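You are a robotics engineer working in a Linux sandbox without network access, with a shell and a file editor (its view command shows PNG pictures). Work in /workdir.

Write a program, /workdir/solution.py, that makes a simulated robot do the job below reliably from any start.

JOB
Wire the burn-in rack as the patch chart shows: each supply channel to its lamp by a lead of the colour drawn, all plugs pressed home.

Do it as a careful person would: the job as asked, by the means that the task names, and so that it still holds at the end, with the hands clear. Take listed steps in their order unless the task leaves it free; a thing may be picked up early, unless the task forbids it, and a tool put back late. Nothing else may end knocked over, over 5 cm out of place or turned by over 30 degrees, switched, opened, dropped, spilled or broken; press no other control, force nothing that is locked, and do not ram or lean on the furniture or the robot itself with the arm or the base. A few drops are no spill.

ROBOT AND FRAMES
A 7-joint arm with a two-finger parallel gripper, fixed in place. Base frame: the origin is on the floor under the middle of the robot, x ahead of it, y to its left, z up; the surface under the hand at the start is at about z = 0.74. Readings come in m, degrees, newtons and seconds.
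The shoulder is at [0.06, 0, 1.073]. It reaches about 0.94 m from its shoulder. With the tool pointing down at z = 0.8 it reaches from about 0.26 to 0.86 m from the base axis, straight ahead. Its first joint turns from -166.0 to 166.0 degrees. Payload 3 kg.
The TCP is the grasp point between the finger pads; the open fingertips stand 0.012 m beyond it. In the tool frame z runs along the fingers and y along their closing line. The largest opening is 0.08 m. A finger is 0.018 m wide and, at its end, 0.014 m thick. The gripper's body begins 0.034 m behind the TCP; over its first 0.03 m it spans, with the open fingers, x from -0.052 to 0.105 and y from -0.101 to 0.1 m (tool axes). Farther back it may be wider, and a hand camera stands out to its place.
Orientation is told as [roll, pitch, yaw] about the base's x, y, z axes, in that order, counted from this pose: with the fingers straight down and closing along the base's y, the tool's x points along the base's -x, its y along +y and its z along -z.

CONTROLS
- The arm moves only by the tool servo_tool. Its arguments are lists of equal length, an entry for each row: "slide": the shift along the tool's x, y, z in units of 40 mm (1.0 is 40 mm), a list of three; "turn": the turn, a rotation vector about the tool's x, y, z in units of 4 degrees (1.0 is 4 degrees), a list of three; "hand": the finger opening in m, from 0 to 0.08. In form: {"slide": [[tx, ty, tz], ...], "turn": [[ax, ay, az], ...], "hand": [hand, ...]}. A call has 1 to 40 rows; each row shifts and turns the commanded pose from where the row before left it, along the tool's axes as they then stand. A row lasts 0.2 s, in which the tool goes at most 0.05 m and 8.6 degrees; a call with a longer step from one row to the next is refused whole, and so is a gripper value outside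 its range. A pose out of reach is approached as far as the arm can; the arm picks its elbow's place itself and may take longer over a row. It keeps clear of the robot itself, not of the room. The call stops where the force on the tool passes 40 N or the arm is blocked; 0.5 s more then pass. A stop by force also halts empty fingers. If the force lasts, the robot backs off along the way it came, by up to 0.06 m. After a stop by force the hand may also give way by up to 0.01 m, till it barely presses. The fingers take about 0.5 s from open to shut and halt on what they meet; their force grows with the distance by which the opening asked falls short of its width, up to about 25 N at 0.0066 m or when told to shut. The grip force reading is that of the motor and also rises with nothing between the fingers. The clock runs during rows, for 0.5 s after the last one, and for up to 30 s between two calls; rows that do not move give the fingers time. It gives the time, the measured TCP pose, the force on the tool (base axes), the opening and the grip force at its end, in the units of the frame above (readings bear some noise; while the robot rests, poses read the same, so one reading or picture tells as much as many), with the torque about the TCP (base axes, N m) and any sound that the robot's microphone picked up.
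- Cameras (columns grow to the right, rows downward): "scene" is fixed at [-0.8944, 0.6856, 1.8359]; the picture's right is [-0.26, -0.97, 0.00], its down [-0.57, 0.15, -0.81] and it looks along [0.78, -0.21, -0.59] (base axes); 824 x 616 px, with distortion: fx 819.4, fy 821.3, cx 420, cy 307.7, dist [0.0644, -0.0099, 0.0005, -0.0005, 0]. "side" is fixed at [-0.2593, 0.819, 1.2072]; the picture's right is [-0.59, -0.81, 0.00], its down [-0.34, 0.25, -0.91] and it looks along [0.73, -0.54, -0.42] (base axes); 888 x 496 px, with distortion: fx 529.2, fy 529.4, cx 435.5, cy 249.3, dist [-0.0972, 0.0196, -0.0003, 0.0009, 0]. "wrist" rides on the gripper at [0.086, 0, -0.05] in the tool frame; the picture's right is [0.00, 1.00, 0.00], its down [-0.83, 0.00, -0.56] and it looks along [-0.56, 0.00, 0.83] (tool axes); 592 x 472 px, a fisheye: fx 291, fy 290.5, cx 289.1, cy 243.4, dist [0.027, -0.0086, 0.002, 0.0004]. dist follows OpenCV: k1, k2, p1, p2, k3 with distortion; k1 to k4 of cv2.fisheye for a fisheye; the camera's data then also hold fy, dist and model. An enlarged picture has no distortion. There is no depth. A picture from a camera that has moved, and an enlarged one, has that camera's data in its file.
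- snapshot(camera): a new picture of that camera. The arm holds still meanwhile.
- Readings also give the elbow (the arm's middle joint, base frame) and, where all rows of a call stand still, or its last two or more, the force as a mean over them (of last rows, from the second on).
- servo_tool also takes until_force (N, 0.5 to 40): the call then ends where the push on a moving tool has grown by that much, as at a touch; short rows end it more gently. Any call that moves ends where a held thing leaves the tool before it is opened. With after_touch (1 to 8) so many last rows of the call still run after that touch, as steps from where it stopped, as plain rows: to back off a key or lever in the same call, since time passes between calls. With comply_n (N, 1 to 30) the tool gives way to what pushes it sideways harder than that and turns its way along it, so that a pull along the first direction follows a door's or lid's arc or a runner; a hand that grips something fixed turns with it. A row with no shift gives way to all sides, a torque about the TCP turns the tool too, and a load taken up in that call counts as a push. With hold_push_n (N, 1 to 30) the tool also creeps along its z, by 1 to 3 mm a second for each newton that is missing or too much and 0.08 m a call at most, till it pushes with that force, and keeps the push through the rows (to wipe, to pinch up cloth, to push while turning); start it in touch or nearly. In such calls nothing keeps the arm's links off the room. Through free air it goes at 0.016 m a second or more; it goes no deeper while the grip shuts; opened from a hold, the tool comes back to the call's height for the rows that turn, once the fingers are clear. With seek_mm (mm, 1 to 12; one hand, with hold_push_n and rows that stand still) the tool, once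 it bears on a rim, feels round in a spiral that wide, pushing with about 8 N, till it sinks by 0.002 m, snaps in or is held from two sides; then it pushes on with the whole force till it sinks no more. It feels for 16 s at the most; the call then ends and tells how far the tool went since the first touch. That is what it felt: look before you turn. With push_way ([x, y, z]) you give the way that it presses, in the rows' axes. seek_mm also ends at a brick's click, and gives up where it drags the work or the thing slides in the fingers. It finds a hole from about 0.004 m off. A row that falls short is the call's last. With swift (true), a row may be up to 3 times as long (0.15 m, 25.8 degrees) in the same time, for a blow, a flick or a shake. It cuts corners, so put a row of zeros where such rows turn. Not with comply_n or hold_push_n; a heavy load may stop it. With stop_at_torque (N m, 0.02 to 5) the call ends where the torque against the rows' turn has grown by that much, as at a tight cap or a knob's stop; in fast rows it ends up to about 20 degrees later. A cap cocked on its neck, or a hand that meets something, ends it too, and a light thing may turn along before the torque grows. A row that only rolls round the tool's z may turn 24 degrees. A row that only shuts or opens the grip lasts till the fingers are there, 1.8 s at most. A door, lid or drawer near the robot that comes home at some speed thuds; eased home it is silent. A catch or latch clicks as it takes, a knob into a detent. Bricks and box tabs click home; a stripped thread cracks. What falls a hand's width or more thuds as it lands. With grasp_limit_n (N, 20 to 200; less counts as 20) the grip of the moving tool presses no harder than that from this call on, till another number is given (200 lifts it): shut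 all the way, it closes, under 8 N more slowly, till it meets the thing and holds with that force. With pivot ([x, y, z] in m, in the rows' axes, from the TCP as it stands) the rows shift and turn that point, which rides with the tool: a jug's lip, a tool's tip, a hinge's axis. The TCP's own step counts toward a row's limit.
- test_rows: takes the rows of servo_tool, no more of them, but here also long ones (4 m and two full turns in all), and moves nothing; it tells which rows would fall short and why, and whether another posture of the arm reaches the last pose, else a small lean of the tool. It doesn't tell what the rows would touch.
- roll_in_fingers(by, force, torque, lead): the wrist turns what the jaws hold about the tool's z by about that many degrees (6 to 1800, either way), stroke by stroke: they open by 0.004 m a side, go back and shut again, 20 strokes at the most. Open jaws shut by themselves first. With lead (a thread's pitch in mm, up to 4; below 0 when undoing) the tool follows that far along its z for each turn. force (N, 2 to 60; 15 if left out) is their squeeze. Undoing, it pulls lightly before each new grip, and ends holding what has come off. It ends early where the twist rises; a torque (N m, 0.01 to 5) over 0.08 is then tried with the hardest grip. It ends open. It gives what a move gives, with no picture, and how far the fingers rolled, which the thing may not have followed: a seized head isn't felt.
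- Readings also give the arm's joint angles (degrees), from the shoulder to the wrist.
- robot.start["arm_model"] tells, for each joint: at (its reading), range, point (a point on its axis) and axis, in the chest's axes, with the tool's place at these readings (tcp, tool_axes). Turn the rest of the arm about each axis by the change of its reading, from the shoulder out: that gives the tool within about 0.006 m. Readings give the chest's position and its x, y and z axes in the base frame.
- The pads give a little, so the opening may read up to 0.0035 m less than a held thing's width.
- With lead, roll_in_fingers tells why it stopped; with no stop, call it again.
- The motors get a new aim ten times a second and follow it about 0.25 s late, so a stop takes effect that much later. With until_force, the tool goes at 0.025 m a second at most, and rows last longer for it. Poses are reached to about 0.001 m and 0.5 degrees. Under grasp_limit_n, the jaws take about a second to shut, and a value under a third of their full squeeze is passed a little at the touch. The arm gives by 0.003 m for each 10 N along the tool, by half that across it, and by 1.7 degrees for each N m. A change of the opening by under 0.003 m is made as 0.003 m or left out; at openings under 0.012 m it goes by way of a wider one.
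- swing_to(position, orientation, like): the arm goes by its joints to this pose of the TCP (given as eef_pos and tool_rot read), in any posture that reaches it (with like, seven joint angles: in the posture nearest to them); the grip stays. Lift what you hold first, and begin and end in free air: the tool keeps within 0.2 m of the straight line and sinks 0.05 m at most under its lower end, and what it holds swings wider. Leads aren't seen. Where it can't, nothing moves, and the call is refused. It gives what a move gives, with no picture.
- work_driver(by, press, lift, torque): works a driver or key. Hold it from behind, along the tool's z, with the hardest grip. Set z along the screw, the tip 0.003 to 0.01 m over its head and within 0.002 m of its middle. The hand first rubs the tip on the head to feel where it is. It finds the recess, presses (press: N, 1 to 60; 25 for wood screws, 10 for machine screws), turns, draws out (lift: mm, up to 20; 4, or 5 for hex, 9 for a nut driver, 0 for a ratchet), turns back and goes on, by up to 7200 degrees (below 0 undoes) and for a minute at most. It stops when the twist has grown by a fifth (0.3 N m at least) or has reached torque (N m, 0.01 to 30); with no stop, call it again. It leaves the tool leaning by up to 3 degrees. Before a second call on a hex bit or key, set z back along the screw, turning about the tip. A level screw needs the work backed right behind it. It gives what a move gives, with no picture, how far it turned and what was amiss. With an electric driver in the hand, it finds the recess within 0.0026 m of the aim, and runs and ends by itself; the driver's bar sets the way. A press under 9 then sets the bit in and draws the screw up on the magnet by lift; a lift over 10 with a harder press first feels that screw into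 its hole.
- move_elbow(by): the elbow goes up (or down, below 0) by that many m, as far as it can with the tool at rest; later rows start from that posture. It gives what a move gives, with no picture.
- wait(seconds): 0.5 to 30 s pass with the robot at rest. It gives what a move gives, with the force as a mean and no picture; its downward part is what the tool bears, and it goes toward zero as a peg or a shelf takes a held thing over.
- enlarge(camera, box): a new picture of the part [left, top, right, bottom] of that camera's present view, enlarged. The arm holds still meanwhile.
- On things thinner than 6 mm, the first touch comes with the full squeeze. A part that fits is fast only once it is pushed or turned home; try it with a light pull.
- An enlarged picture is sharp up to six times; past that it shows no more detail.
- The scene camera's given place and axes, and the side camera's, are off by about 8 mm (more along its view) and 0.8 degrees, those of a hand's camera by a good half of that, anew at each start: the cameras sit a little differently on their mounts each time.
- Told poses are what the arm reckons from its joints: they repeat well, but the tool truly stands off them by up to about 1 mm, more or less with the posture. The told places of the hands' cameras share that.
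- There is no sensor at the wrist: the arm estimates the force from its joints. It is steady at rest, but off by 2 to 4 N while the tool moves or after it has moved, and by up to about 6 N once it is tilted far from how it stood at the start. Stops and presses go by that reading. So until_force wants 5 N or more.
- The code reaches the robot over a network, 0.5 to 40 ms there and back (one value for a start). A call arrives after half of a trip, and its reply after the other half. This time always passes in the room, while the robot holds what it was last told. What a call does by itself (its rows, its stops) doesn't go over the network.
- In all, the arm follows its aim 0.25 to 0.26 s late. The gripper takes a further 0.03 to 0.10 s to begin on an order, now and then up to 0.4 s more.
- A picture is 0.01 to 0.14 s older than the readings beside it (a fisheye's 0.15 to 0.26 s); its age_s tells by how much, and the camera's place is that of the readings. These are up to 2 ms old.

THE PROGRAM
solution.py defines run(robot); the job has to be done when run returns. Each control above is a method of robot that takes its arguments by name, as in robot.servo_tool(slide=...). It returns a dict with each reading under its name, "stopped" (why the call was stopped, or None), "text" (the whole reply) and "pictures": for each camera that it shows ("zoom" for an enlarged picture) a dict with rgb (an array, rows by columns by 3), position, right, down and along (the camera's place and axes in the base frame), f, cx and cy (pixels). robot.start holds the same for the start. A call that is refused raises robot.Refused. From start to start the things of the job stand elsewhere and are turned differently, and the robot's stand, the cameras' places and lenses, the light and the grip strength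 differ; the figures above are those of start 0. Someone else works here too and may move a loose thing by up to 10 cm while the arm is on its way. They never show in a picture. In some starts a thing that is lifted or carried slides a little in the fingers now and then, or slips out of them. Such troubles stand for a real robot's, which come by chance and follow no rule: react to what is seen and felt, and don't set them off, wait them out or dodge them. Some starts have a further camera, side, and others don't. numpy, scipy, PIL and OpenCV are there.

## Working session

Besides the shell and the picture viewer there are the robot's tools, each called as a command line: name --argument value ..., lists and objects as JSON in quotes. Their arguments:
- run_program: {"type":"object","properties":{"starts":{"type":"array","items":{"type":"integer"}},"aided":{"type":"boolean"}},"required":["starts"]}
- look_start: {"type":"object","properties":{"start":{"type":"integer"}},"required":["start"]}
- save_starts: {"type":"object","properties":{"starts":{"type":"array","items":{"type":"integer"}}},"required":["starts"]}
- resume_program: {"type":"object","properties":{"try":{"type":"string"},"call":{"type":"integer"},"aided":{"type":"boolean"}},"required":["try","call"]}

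Start 0 reads:
time_s: 0.0
eef_pos: [0.4517, 0.2058, 1.0396]
tool_rot: [0.0, 0.0, 0.0]
contact_force: [0.0, 0.0, 0.0]
wrist_torque: [0.0, 0.0, 0.0]
finger_gap: 0.08
grip_force: 0.1
joint angles: [27.0, -15.9, 0.7, 140.9, 0.3, 54.9, 27.5]
elbow: [0.053, -0.002, 1.4002]
chest position: [0.0, -0.0, 1.073]
chest axes: [[1.0, 0.0, 0.0], [0.0, 1.0, 0.0], [0.0, 0.0, 1.0]]
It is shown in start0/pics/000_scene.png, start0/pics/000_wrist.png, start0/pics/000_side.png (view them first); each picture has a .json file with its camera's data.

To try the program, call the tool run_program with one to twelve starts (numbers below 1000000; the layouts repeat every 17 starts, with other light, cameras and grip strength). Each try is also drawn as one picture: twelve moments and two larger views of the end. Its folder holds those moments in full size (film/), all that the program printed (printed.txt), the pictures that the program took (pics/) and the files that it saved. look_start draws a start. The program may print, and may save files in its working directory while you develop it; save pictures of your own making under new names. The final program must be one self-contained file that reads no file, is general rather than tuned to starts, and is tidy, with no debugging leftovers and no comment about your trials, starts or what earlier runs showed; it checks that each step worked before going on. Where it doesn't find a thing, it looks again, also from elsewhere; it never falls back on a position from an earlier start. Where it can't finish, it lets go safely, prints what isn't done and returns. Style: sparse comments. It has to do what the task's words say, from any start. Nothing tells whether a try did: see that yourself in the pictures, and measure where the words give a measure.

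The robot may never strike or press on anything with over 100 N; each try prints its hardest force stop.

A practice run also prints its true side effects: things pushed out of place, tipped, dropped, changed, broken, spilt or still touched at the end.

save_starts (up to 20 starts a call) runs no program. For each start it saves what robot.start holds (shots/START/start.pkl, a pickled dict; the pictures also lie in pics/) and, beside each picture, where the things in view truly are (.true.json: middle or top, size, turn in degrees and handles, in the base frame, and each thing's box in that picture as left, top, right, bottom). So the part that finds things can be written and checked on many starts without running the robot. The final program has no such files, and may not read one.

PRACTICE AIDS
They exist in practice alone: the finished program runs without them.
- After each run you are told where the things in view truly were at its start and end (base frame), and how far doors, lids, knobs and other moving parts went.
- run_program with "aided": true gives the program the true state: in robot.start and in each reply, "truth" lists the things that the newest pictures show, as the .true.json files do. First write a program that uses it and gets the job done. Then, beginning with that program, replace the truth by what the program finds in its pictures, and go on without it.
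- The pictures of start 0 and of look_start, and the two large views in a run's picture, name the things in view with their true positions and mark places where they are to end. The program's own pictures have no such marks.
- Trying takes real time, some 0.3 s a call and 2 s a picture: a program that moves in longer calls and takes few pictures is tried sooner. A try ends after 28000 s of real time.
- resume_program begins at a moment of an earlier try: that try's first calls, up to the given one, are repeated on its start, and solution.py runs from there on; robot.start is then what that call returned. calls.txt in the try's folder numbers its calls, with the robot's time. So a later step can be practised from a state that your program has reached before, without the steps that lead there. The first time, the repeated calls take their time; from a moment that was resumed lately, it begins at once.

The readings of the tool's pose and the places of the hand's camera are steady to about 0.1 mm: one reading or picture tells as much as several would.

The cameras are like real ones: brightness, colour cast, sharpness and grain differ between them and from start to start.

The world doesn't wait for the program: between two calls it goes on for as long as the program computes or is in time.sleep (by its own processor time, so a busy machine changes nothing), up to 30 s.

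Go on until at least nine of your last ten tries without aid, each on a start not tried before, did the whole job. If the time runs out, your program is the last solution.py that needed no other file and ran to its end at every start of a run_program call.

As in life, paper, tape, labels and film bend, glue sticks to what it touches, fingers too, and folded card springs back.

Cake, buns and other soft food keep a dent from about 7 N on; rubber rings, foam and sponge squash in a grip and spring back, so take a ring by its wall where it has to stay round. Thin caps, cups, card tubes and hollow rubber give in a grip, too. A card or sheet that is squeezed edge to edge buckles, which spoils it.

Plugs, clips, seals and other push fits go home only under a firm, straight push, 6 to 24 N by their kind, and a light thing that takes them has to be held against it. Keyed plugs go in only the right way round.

```bash
cd /workdir; ls -laR . | head -50; cat start0/pics/*.json; nproc; free -g; python3 -c "import cv2, numpy, scipy; print(cv2.__version__, numpy.__version__, scipy.__version__)"; python3 --version
```

```text
.:
total 16
drwxr-xr-x  4 agent agent 4096 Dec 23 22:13 .
drwxr-xr-x 22 root  root  4096 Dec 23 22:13 ..
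drwxr-xr-x  2 agent agent 4096 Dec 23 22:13 pics
drwxr-xr-x  3 agent agent 4096 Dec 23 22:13 start0

./pics:
total 8
drwxr-xr-x 2 agent agent 4096 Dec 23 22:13 .
drwxr-xr-x 4 agent agent 4096 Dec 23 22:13 ..

./start0:
total 12
drwxr-xr-x 3 agent agent 4096 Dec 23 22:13 .
drwxr-xr-x 4 agent agent 4096 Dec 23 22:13 ..
drwxr-xr-x 2 agent agent 4096 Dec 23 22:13 pics

./start0/pics:
total 1740
drwxr-xr-x 2 agent agent   4096 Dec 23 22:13 .
drwxr-xr-x 3 agent agent   4096 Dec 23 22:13 ..
-rw-r--r-- 1 agent agent    279 Jan  1  1970 000_scene.json
-rw-r--r-- 1 agent agent 760046 Jan  1  1970 000_scene.png
-rw-r--r-- 1 agent agent    278 Jan  1  1970 000_side.json
-rw-r--r-- 1 agent agent 609885 Jan  1  1970 000_side.png
-rw-r--r-- 1 agent agent    265 Jan  1  1970 000_wrist.json
-rw-r--r-- 1 agent agent 385301 Jan  1  1970 000_wrist.png
{"position": [-0.8944, 0.6856, 1.8359], "right": [-0.2564, -0.9666, 0.0], "down": [-0.5724, 0.1518, -0.8058], "along": [0.7788, -0.2066, -0.5922], "f": 819.4, "cx": 420.0, "cy": 307.7, "fy": 821.3, "dist": [0.0644, -0.0099, 0.0005, -0.0005, 0], "model": "radial", "age_s": 0.059}{"position": [-0.2593, 0.819, 1.2072], "right": [-0.5894, -0.8078, 0.0], "down": [-0.3378, 0.2465, -0.9084], "along": [0.7338, -0.5354, -0.4181], "f": 529.2, "cx": 435.5, "cy": 249.3, "fy": 529.4, "dist": [-0.0972, 0.0196, -0.0003, 0.0009, 0], "model": "radial", "age_s": 0.057}{"position": [0.3649, 0.2064, 1.0906], "right": [-0.0009, 1.0, -0.0], "down": [0.826, 0.0008, 0.5636], "along": [0.5636, 0.0005, -0.826], "f": 291.0, "cx": 289.1, "cy": 243.4, "fy": 290.5, "dist": [0.027, -0.0086, 0.002, 0.0004], "model": "fisheye", "age_s": 0.174}2
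               total        used        free      shared  buff/cache   available
Mem:               3           0           3           0           0           3
Swap:              0           0           0
4.12.0 2.3.5 1.16.1
Python 3.13.15
```

View /workdir/start0/pics/000_scene.png

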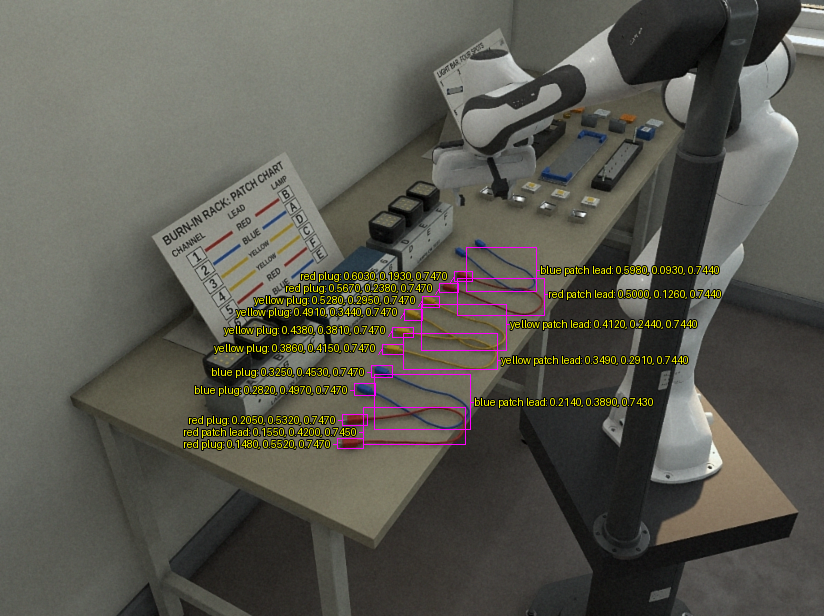

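View /workdir/start0/pics/000_wrist.png

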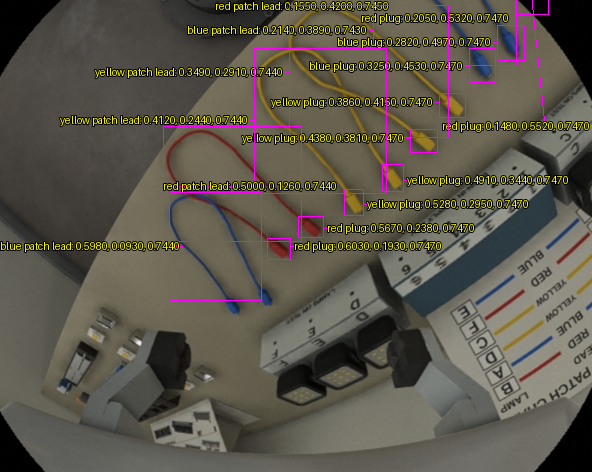

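View /workdir/start0/pics/000_side.png

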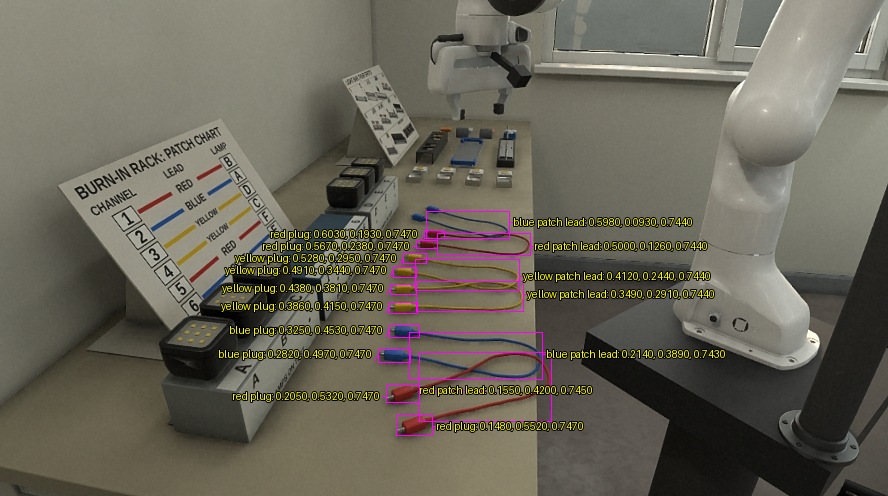

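save_starts --starts '[0,1,2,3,4,5,6,7,8,9,10,11,12,13,14,15,16]'

```text
shots/0: start.pkl, pics/000_scene.true.json, pics/000_wrist.true.json, pics/000_side.true.json
shots/1: start.pkl, pics/000_scene.true.json, pics/000_wrist.true.json, pics/000_side.true.json
shots/2: start.pkl, pics/000_scene.true.json, pics/000_wrist.true.json, pics/000_side.true.json
shots/3: start.pkl, pics/000_scene.true.json, pics/000_wrist.true.json, pics/000_side.true.json
shots/4: start.pkl, pics/000_scene.true.json, pics/000_wrist.true.json, pics/000_side.true.json
shots/5: start.pkl, pics/000_scene.true.json, pics/000_wrist.true.json, pics/000_side.true.json
shots/6: start.pkl, pics/000_scene.true.json, pics/000_wrist.true.json, pics/000_side.true.json
shots/7: start.pkl, pics/000_scene.true.json, pics/000_wrist.true.json, pics/000_side.true.json
shots/8: start.pkl, pics/000_scene.true.json, pics/000_wrist.true.json, pics/000_side.true.json
shots/9: start.pkl, pics/000_scene.true.json, pics/000_wrist.true.json, pics/000_side.true.json
shots/10: start.pkl, pics/000_scene.true.json, pics/000_wrist.true.json, pics/000_side.true.json
shots/11: start.pkl, pics/000_scene.true.json, pics/000_wrist.true.json, pics/000_side.true.json
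shots/12: start.pkl, pics/000_scene.true.json, pics/000_wrist.true.json, pics/000_side.true.json
shots/13: start.pkl, pics/000_scene.true.json, pics/000_wrist.true.json, pics/000_side.true.json
shots/14: start.pkl, pics/000_scene.true.json, pics/000_wrist.true.json, pics/000_side.true.json
shots/15: start.pkl, pics/000_scene.true.json, pics/000_wrist.true.json, pics/000_side.true.json
shots/16: start.pkl, pics/000_scene.true.json, pics/000_wrist.true.json, pics/000_side.true.json
```

```bash
cd /workdir; ls -R shots/0; cat shots/0/pics/000_scene.true.json; echo; python3 -c "
import pickle,pprint
d=pickle.load(open('shots/0/start.pkl','rb'))
for k,v in d.items():
    if k=='pictures':
        for c,p in v.items():
            print(c,{a:(b if a!='rgb' else b.shape) for a,b in p.items()})
    else: print(k,v)
"
```

```text
shots/0:
pics
start.pkl

shots/0/pics:
000_scene.json
000_scene.png
000_scene.true.json
000_side.json
000_side.png
000_side.true.json
000_wrist.json
000_wrist.png
000_wrist.true.json
{"time_s": 0.0, "things": [{"name": "red patch lead", "centre": [0.155, 0.42, 0.745], "corners": [[0.11, 0.359, 0.743], [0.166, 0.338, 0.747], [0.201, 0.512, 0.747], [0.145, 0.532, 0.747]], "top_z": 0.747, "box": [363, 407, 465, 444]}, {"name": "red plug", "centre": [0.148, 0.552, 0.747], "size": [0.014, 0.014, 0.046], "yaw": -9.0, "tilt": 90, "foot_top_z": [0.74, 0.754], "box": [337, 438, 363, 448]}, {"name": "red plug", "centre": [0.205, 0.532, 0.747], "size": [0.014, 0.014, 0.046], "yaw": -9.0, "tilt": 90, "foot_top_z": [0.74, 0.754], "box": [342, 414, 367, 425]}, {"name": "blue patch lead", "centre": [0.214, 0.389, 0.743], "corners": [[0.178, 0.317, 0.742], [0.31, 0.438, 0.747], [0.268, 0.482, 0.747], [0.14, 0.363, 0.742]], "top_z": 0.747, "box": [374, 374, 470, 429]},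 {"name": "blue plug", "centre": [0.282, 0.497, 0.747], "size": [0.014, 0.014, 0.046], "yaw": -44.0, "tilt": 90, "foot_top_z": [0.74, 0.754], "box": [354, 383, 375, 395]}, {"name": "blue plug", "centre": [0.325, 0.453, 0.747], "size": [0.014, 0.014, 0.046], "yaw": -46.0, "tilt": 90, "foot_top_z": [0.74, 0.754], "box": [371, 365, 392, 377]}, {"name": "yellow patch lead", "centre": [0.349, 0.291, 0.744], "corners": [[0.285, 0.247, 0.742], [0.334, 0.211, 0.742], [0.427, 0.363, 0.747], [0.375, 0.397, 0.747]], "top_z": 0.747, "box": [403, 333, 497, 369]}, {"name": "yellow plug", "centre": [0.386, 0.415, 0.747], "size": [0.014, 0.014, 0.046], "yaw": -31.0, "tilt": 90, "foot_top_z": [0.74, 0.754], "box": [382, 344, 403, 354]}, {"name": "yellow plug", "centre": [0.438, 0.381, 0.747], "size": [0.014, 0.014, 0.046], "yaw": -30.0, "tilt": 90, "foot_top_z": [0.74, 0.754], "box": [392, 327, 413, 337]}, {"name": "yellow patch lead", "centre": [0.412, 0.244, 0.744], "corners": [[0.369, 0.175, 0.744], [0.511, 0.283, 0.747], [0.475, 0.331, 0.747], [0.336, 0.225, 0.746]], "top_z": 0.747, "box": [421, 304, 506, 350]}, {"name": "yellow plug", "centre": [0.491, 0.344, 0.747], "size": [0.014, 0.014, 0.046], "yaw": -50.0, "tilt": 90, "foot_top_z": [0.74, 0.754], "box": [404, 309, 422, 320]}, {"name": "yellow plug", "centre": [0.528, 0.295, 0.747], "size": [0.014, 0.014, 0.046], "yaw": -54.0, "tilt": 90, "foot_top_z": [0.74, 0.754], "box": [422, 296, 439, 307]}, {"name": "red patch lead", "centre": [0.5, 0.126, 0.744], "corners": [[0.466, 0.051, 0.747], [0.588, 0.178, 0.747], [0.553, 0.223, 0.747], [0.429, 0.098, 0.742]], "top_z": 0.748, "box": [457, 278, 544, 315]}, {"name": "red plug", "centre": [0.567, 0.238, 0.747], "size": [0.014, 0.014, 0.046], "yaw": -44.0, "tilt": 90, "foot_top_z": [0.74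, 0.754], "box": [439, 283, 458, 292]}, {"name": "red plug", "centre": [0.603, 0.193, 0.747], "size": [0.014, 0.014, 0.046], "yaw": -46.0, "tilt": 90, "foot_top_z": [0.74, 0.754], "box": [454, 271, 472, 281]}, {"name": "blue patch lead", "centre": [0.598, 0.093, 0.744], "corners": [[0.538, 0.038, 0.742], [0.706, 0.102, 0.747], [0.683, 0.16, 0.747], [0.52, 0.095, 0.745]], "top_z": 0.747, "box": [466, 247, 536, 291]}]}
stopped None
text time_s: 0.0
eef_pos: [0.4517, 0.2058, 1.0396]
tool_rot: [0.0, 0.0, 0.0]
contact_force: [0.0, 0.0, 0.0]
wrist_torque: [0.0, 0.0, 0.0]
finger_gap: 0.08
grip_force: 0.1
joint angles: [27.0, -15.9, 0.7, 140.9, 0.3, 54.9, 27.5]
elbow: [0.053, -0.002, 1.4002]
chest position: [0.0, -0.0, 1.073]
chest axes: [[1.0, 0.0, 0.0], [0.0, 1.0, 0.0], [0.0, 0.0, 1.0]]
time_s 0.0
eef_pos [0.4517, 0.2058, 1.0396]
tool_rot [0.0, 0.0, 0.0]
contact_force [0.0, 0.0, 0.0]
wrist_torque [0.0, 0.0, 0.0]
finger_gap 0.08
grip_force 0.1
joint angles [27.0, -15.9, 0.7, 140.9, 0.3, 54.9, 27.5]
elbow [0.053, -0.002, 1.4002]
chest position [0.0, -0.0, 1.073]
chest axes [[1.0, 0.0, 0.0], [0.0, 1.0, 0.0], [0.0, 0.0, 1.0]]
scene {'position': array([-0.8944,  0.6856,  1.8359]), 'right': array([-0.2564, -0.9666,  0.    ]), 'down': array([-0.5724,  0.1518, -0.8058]), 'along': array([ 0.7788, -0.2066, -0.5922]), 'f': 819.4, 'cx': 420.0, 'cy': 307.7, 'fy': 821.3, 'dist': array([ 0.0644, -0.0099,  0.0005, -0.0005,  0.    ]), 'model': 'radial', 'age_s': 0.059, 'rgb': (616, 824, 3)}
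wrist {'position': array([0.3649, 0.2064, 1.0906]), 'right': array([-9.e-04,  1.e+00, -0.e+00]), 'down': array([8.260e-01, 8.000e-04, 5.636e-01]), 'along': array([ 5.636e-01,  5.000e-04, -8.260e-01]), 'f': 291.0, 'cx': 289.1, 'cy': 243.4, 'fy': 290.5, 'dist': array([ 0.027 , -0.0086,  0.002 ,  0.0004]), 'model': 'fisheye', 'age_s': 0.174, 'rgb': (472, 592, 3)}
side {'position': array([-0.2593,  0.819 ,  1.2072]), 'right': array([-0.5894, -0.8078,  0.    ]), 'down': array([-0.3378,  0.2465, -0.9084]), 'along': array([ 0.7338, -0.5354, -0.4181]), 'f': 529.2, 'cx': 435.5, 'cy': 249.3, 'fy': 529.4, 'dist': array([-0.0972,  0.0196, -0.0003,  0.0009,  0.    ]), 'model': 'radial', 'age_s': 0.057, 'rgb': (496, 888, 3)}
arm_model {'at': [26.96, -15.9, 0.73, 140.95, 0.26, 54.94, 27.53], 'range': [[-164.0, 164.0], [-99.0, 99.0], [-164.0, 164.0], [6.0, 174.0], [-164.0, 164.0], [-33.0, 179.0], [-209.0, 119.0]], 'point': [[0.06, 0.0, 0.0], [0.06, 0.0, 0.0], [-0.0171, -0.0392, 0.3039], [0.0531, -0.0023, 0.3265], [0.3737, 0.1651, 0.1735], [0.3737, 0.1651, 0.1735], [0.4518, 0.2058, 0.0665]], 'axis': [[0.0, 0.0, 1.0], [-0.4533, 0.8913, 0.0], [-0.2441, -0.1242, 0.9618], [-0.4642, 0.8857, -0.0035], [0.726, 0.3782, -0.5743], [-0.4619, 0.8869, 0.0003], [0.0, 0.0003, -1.0]], 'slides': [False, False, False, False, False, False, False], 'tcp': [0.4518, 0.2058, -0.0335], 'tool_axes': [[-1.0, 0.0004, 0.0], [0.0004, 1.0, 0.0003], [0.0, 0.0003, -1.0]]}
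```

```bash
cd /workdir; mkdir -p view; python3 -c "
import cv2,numpy as np
for cam in ['scene','wrist','side']:
    ims=[cv2.resize(cv2.imread(f'shots/{i}/pics/000_{cam}.png'),(660,494)) for i in range(17)]
    for j in range(3):
        s=ims[j*6:j*6+6]
        while len(s)<6: s.append(np.zeros_like(ims[0]))
        cv2.imwrite(f'view/{cam}_{j}.png',np.vstack([np.hstack(s[:3]),np.hstack(s[3:])]))
"
```

```text
(no output)
```

View /workdir/view/scene_0.png

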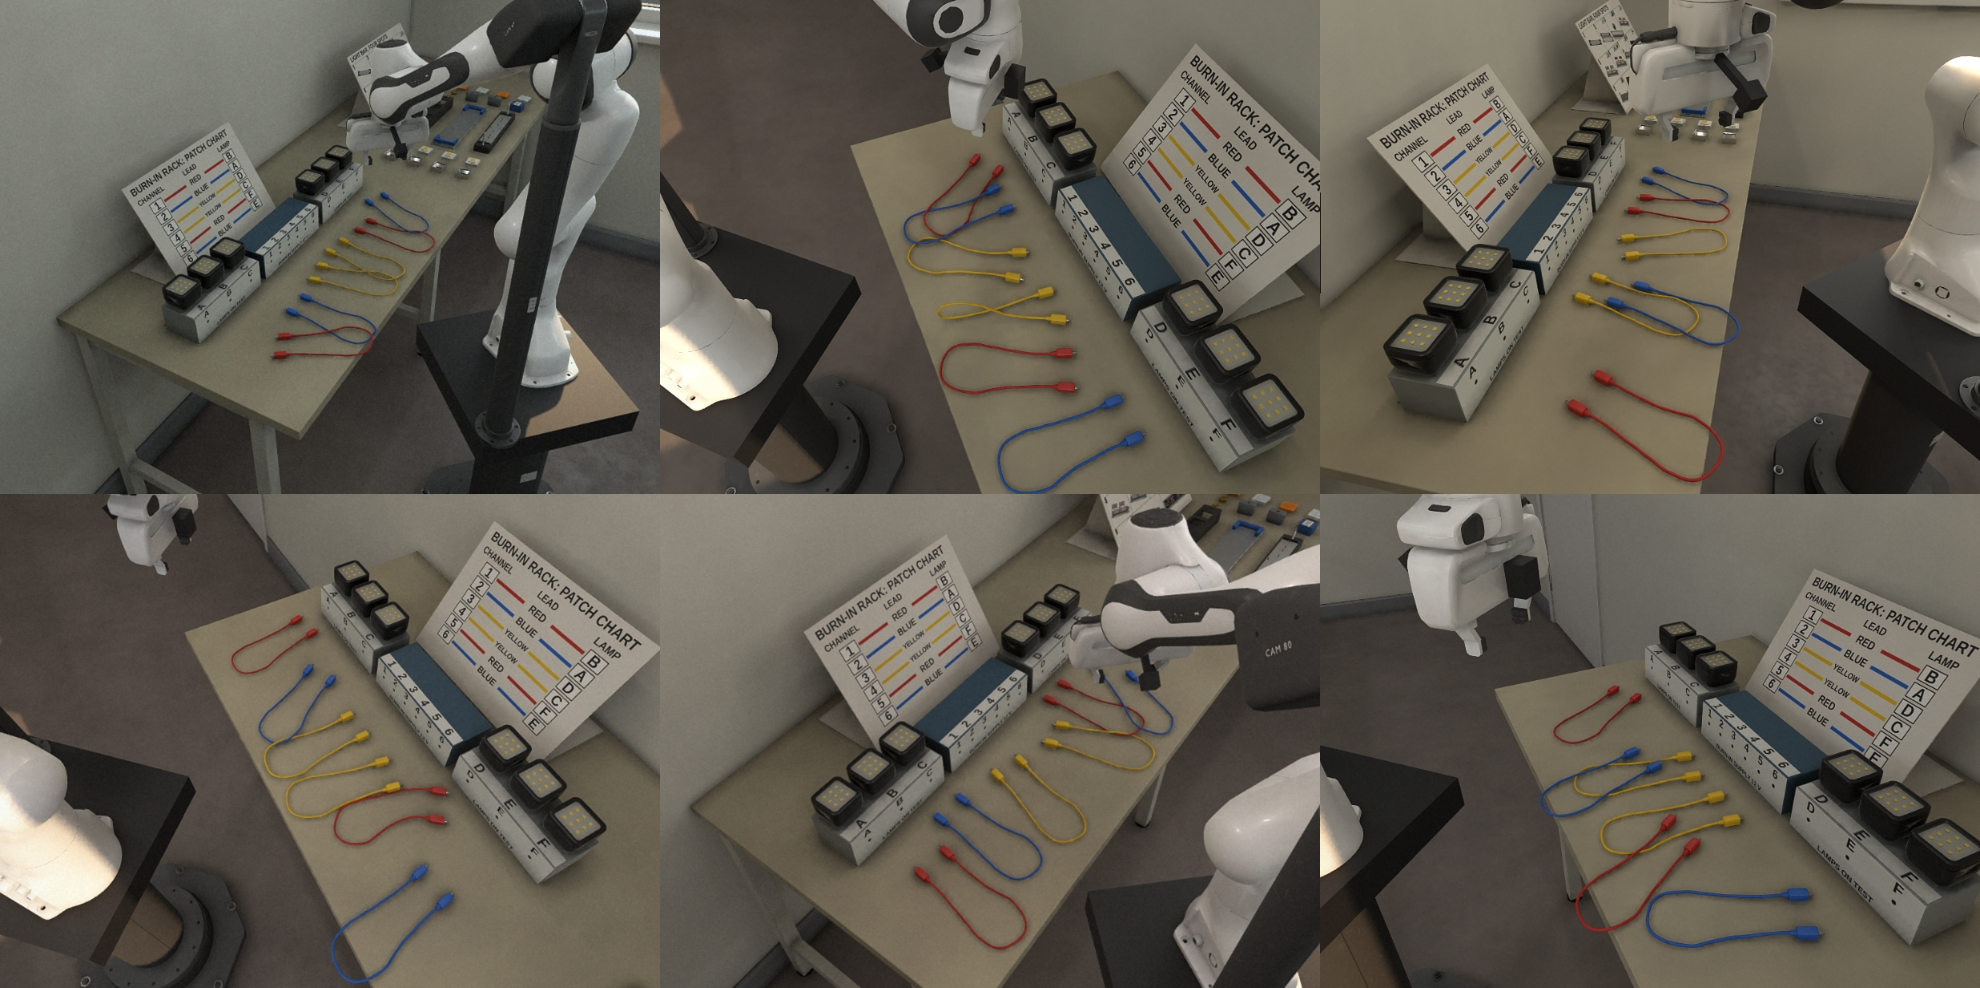

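View /workdir/view/wrist_0.png

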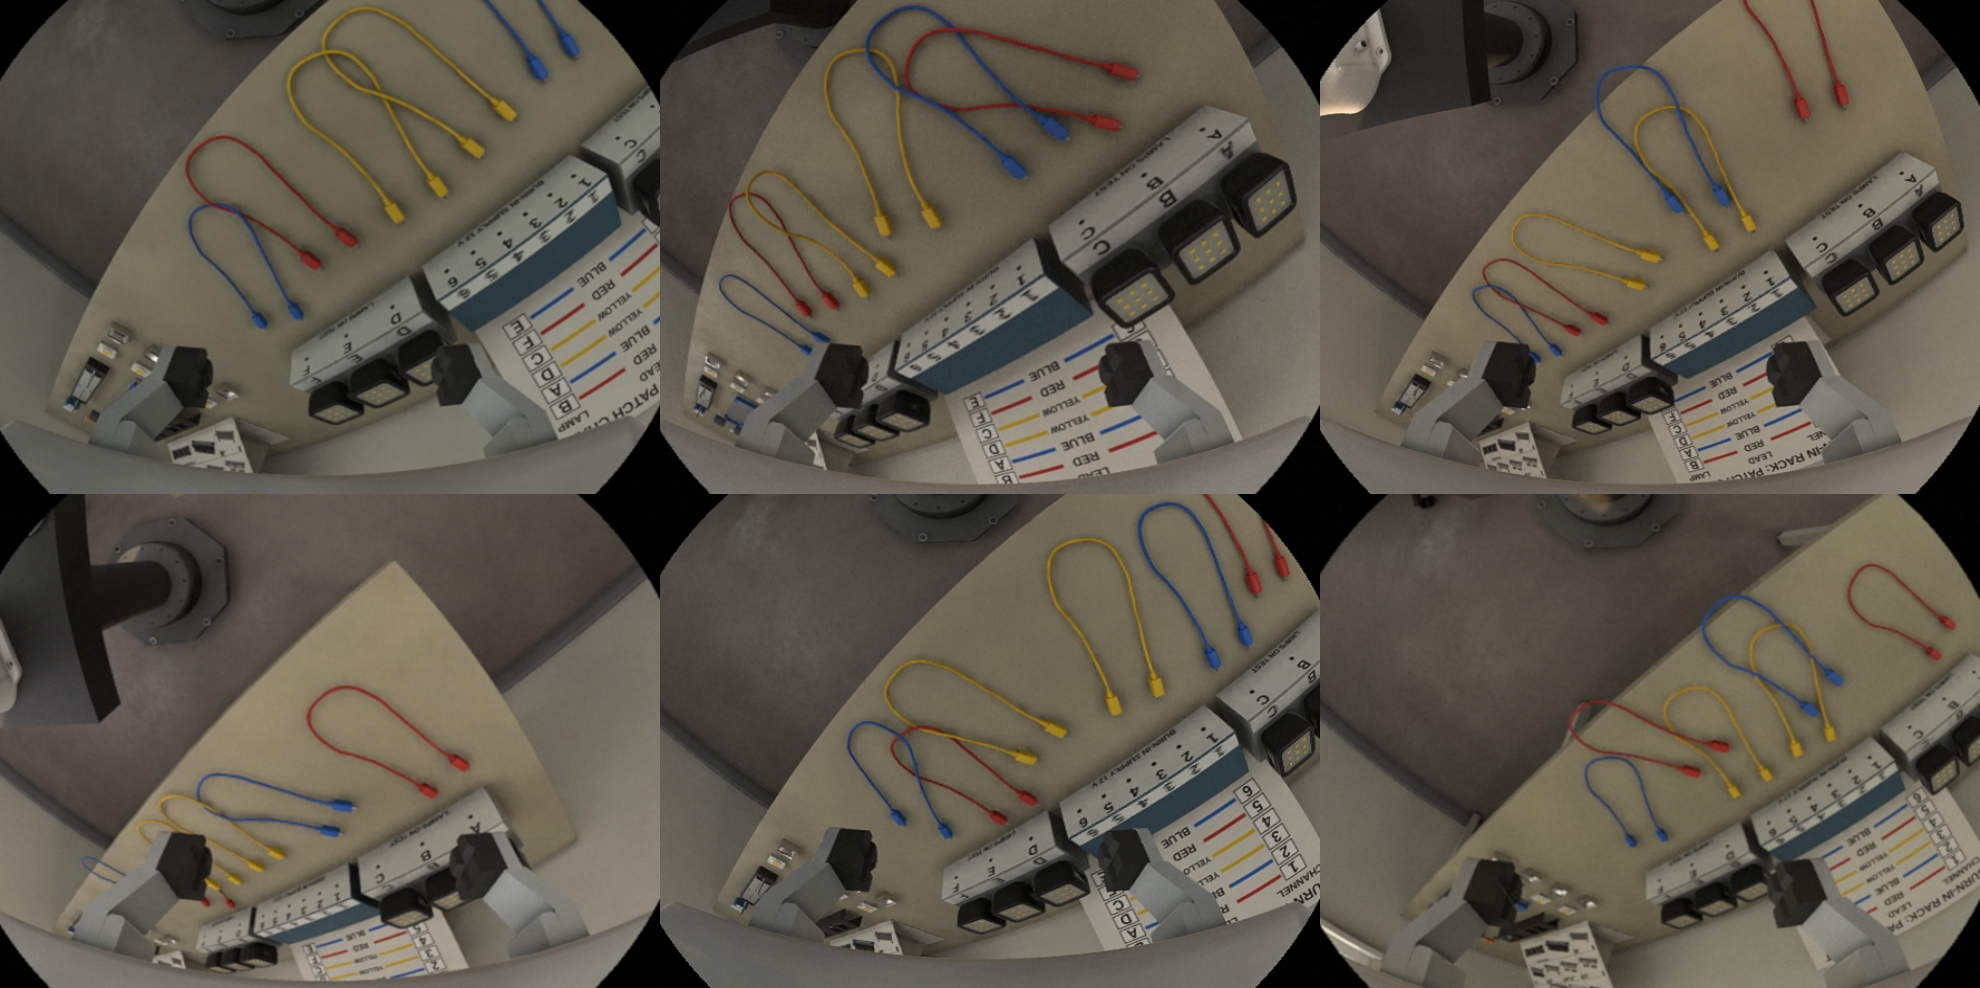

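View /workdir/view/scene_1.png

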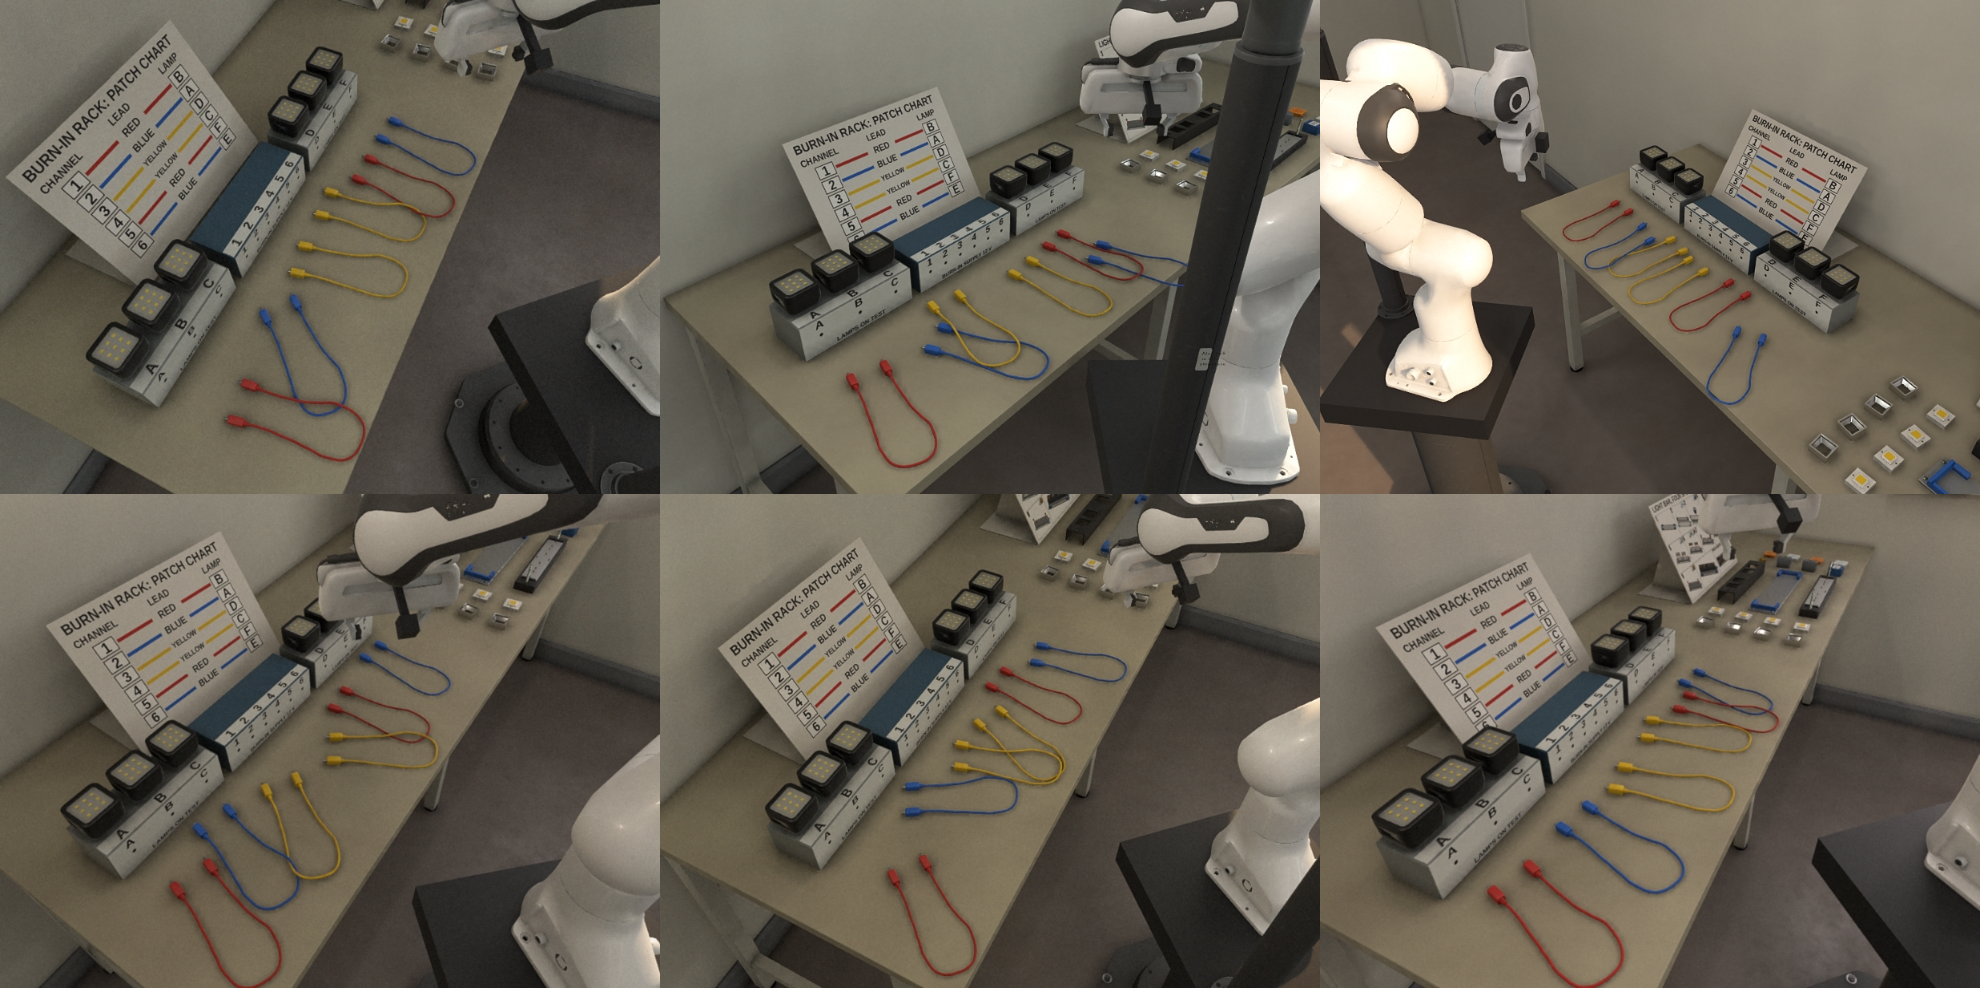

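View /workdir/view/scene_2.png

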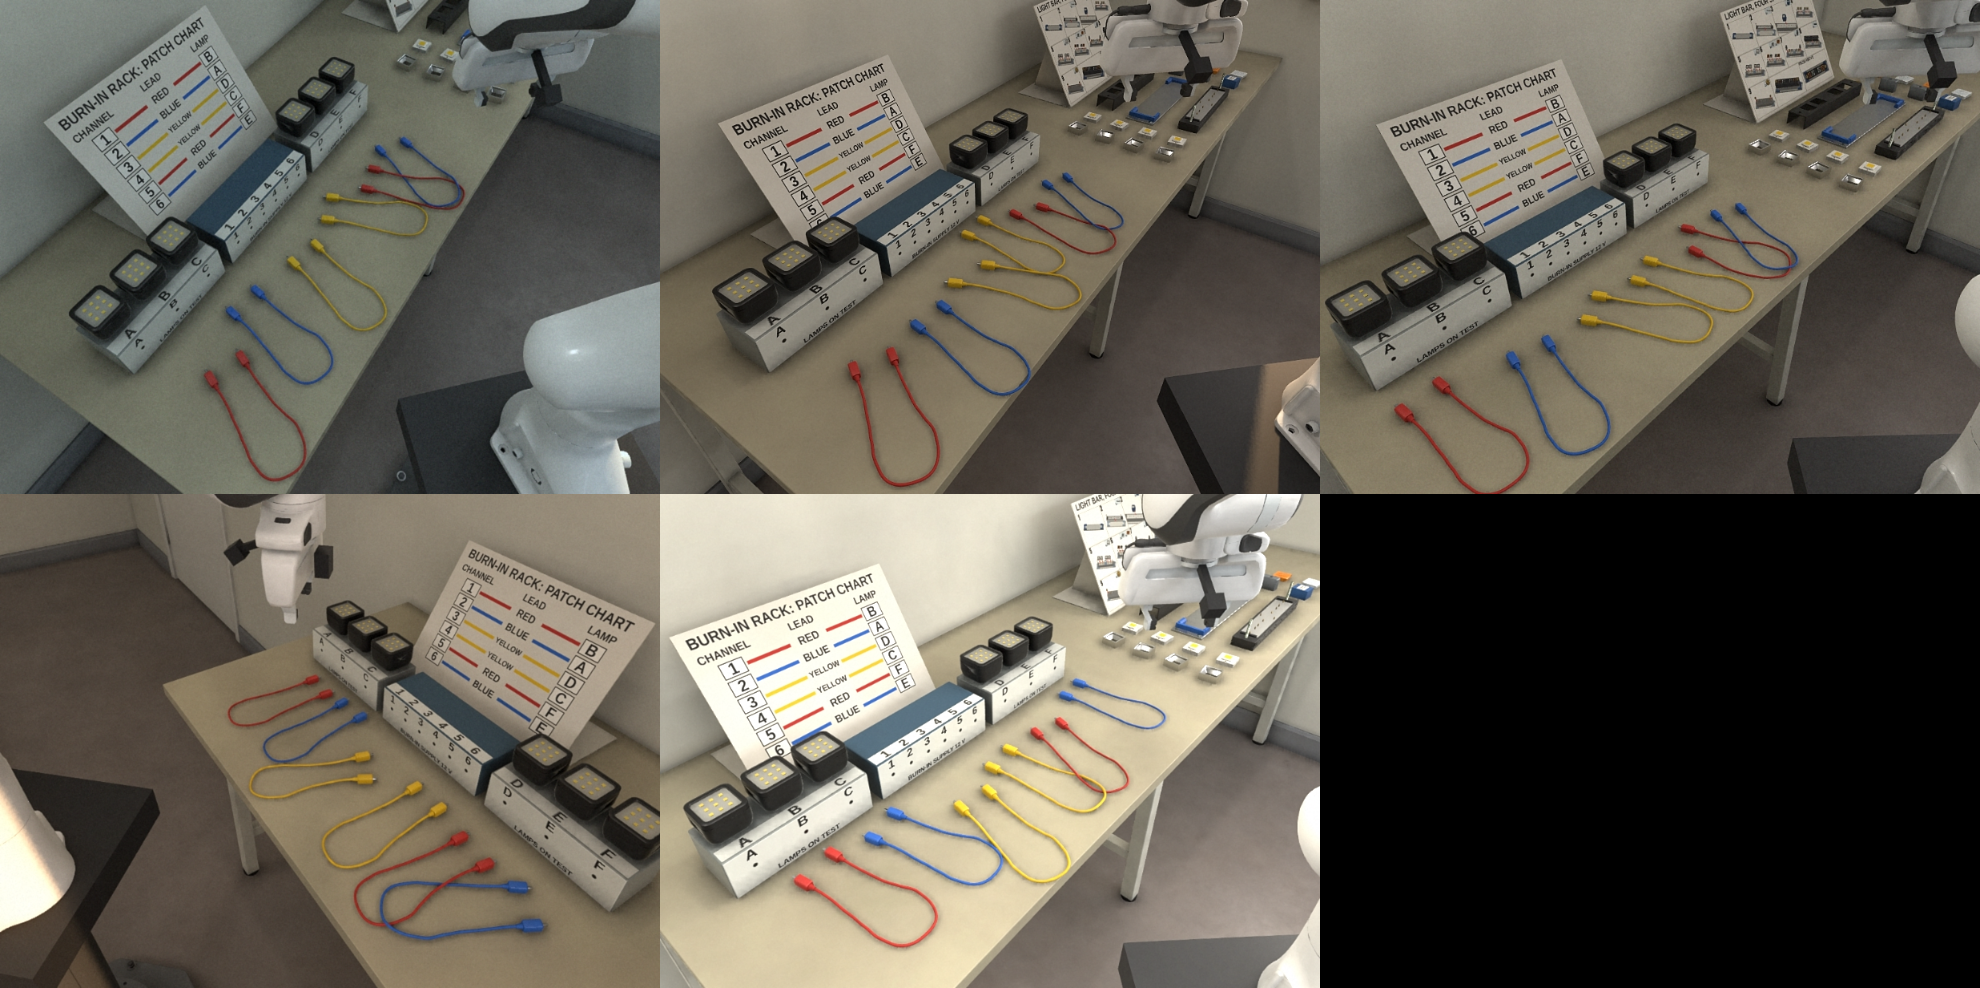

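```bash
cd /workdir; python3 -c "
import pickle,json,numpy as np
np.set_printoptions(precision=3,suppress=True,linewidth=200)
for i in range(17):
    d=pickle.load(open(f'shots/{i}/start.pkl','rb'))
    names=set()
    for c in d['pictures']:
        t=json.load(open(f'shots/{i}/pics/000_{c}.true.json'))
        names|={x['name'] for x in t['things']}
    w=d['pictures']['wrist']
    print(i,d['eef_pos'],d['tool_rot'],d['chest position'],d['joint angles'],w['rgb'].shape,w['f'],w['model'],w['position']-d['eef_pos'],w['along'],[n for n in names if 'plug' not in n and 'lead' not in n])
    s=d['pictures']['scene'];print('   ',s['rgb'].shape,s['f'],s['position'])
"
```

```text
0 [0.4517, 0.2058, 1.0396] [0.0, 0.0, 0.0] [0.0, -0.0, 1.073] [27.0, -15.9, 0.7, 140.9, 0.3, 54.9, 27.5] (472, 592, 3) 291.0 fisheye [-0.087  0.001  0.051] [ 0.564  0.001 -0.826] []
    (616, 824, 3) 819.4 [-0.894  0.686  1.836]
1 [0.3508, 0.4358, 1.0248] [-0.1, 0.0, 0.0] [-0.0002, 0.0002, 1.073] [56.2, -1.0, 0.0, 126.9, 0.0, 54.2, 56.2] (472, 592, 3) 291.0 fisheye [-0.086 -0.001  0.051] [ 0.561  0.    -0.828] []
    (616, 824, 3) 669.7 [ 0.627 -0.207  1.606]
2 [0.2204, 0.4407, 1.0939] [0.0, 0.0, -0.1] [-0.0002, 0.0001, 1.073] [69.5, -14.5, 0.5, 131.2, 0.1, 63.3, 70.0] (472, 592, 3) 291.0 fisheye [-0.087  0.001  0.051] [ 0.563 -0.001 -0.827] []
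    (616, 824, 3) 615.2 [-0.277  0.825  1.363]
3 [0.0617, 0.5245, 1.0238] [0.0, 0.0, 0.0] [-0.0001, -0.0003, 1.0729] [87.2, -0.9, 2.6, 127.0, 0.1, 53.9, 89.7] (472, 592, 3) 291.0 fisheye [-0.085  0.     0.051] [ 0.563 -0.    -0.826] []
    (616, 824, 3) 595.3 [ 0.582 -0.181  1.589]
4 [0.3946, 0.1219, 1.039] [0.0, 0.0, 0.0] [0.0001, 0.0001, 1.073] [23.8, -32.5, -3.7, 155.1, -2.4, 57.3, 21.9] (472, 592, 3) 291.0 fisheye [-0.085  0.     0.051] [ 0.562 -0.001 -0.827] []
    (616, 824, 3) 819.4 [-0.398  0.443  1.796]
5 [0.3816, 0.1099, 1.1024] [0.0, 0.0, 0.0] [-0.0001, 0.0001, 1.0731] [22.7, -39.3, -3.3, 150.2, -2.2, 69.1, 20.9] (472, 592, 3) 291.0 fisheye [-0.086 -0.001  0.051] [ 0.562  0.    -0.827] []
    (616, 824, 3) 688.2 [ 0.756 -0.411  1.364]
6 [0.4403, 0.1694, 1.0856] [0.0, 0.0, -0.2] [0.0001, -0.0, 1.0727] [23.5, -23.6, 0.5, 140.9, 0.2, 62.7, 24.0] (472, 592, 3) 291.0 fisheye [-0.086  0.001  0.051] [ 0.562 -0.001 -0.827] []
    (616, 824, 3) 642.1 [-0.121  0.61   1.641]
7 [0.3723, 0.1354, 1.0976] [0.0, 0.1, 0.1] [0.0, 0.0, 1.0731] [30.4, -39.1, -6.1, 150.7, -4.1, 68.5, 27.1] (472, 592, 3) 291.0 fisheye [-0.086  0.001  0.051] [ 0.561  0.001 -0.828] []
    (616, 824, 3) 819.4 [-0.699  0.405  1.594]
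8 [0.1455, 0.3621, 1.0597] [0.0, 0.0, 0.0] [0.0001, 0.0001, 1.0731] [75.8, -30.6, 0.9, 150.6, 0.5, 60.1, 76.3] (472, 592, 3) 291.0 fisheye [-0.085 -0.     0.051] [ 0.562  0.    -0.827] []
    (616, 824, 3) 819.4 [ 0.633 -0.933  1.856]
9 [0.435, 0.2147, 1.0661] [-0.1, -0.1, 0.1] [0.0001, 0.0002, 1.073] [28.0, -19.6, 1.7, 140.3, 0.6, 59.2, 29.2] (472, 592, 3) 291.0 fisheye [-0.086 -0.001  0.051] [ 0.563  0.    -0.827] []
    (616, 824, 3) 636.0 [-0.192  0.417  1.536]
10 [0.4354, 0.0771, 1.083] [0.0, 0.0, -0.1] [0.0001, 0.0001, 1.0731] [10.5, -29.7, 1.0, 146.3, 0.6, 63.4, 11.2] (472, 592, 3) 291.0 fisheye [-0.087  0.001  0.051] [ 0.562  0.001 -0.827] []
    (616, 824, 3) 819.4 [-0.399  0.638  1.797]
11 [0.4993, 0.2034, 1.1033] [0.0, 0.0, -0.1] [-0.0002, -0.0, 1.0729] [24.6, -12.3, 0.2, 127.5, 0.0, 64.7, 24.9] (472, 592, 3) 291.0 fisheye [-0.086 -0.     0.051] [ 0.563 -0.    -0.827] []
    (616, 824, 3) 632.8 [-0.295  0.644  1.387]
12 [0.5125, -0.0469, 1.0525] [0.3, 0.1, -0.4] [0.0002, 0.0002, 1.073] [-4.3, -14.5, -1.6, 137.5, -0.1, 57.2, -5.4] (472, 592, 3) 291.0 fisheye [-0.087  0.     0.051] [ 0.56   0.    -0.828] []
    (616, 824, 3) 626.9 [-0.081  0.371  1.598]
13 [0.4476, 0.18, 1.0907] [0.0, 0.0, 0.1] [-0.0001, 0.0002, 1.0731] [24.8, -21.8, 0.1, 138.6, 0.0, 63.3, 24.8] (472, 592, 3) 291.0 fisheye [-0.086 -0.001  0.051] [ 0.561 -0.001 -0.828] []
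    (616, 824, 3) 634.1 [-0.269  0.56   1.42 ]
14 [0.5182, 0.0178, 1.0924] [0.0, 0.0, 0.0] [0.0001, 0.0001, 1.073] [0.7, -16.2, 1.5, 133.1, 0.5, 63.1, 1.9] (472, 592, 3) 291.0 fisheye [-0.086  0.001  0.051] [ 0.561  0.    -0.828] []
    (616, 824, 3) 710.7 [-0.296  0.424  1.457]
15 [0.4061, 0.371, 1.0565] [0.0, 0.0, 0.0] [-0.0001, -0.0001, 1.0729] [46.2, -5.9, 0.8, 127.7, 0.1, 58.2, 46.9] (472, 592, 3) 291.0 fisheye [-0.086 -0.001  0.051] [ 0.563 -0.    -0.826] []
    (616, 824, 3) 695.6 [ 0.61  -0.401  1.473]
16 [0.5173, 0.0799, 1.0395] [0.0, 0.0, 0.0] [-0.0001, -0.0002, 1.0729] [9.4, -12.1, 0.5, 137.1, 0.1, 55.0, 9.8] (472, 592, 3) 291.0 fisheye [-0.086 -0.     0.051] [ 0.563  0.    -0.827] []
    (616, 824, 3) 708.1 [-0.272  0.417  1.442]
```

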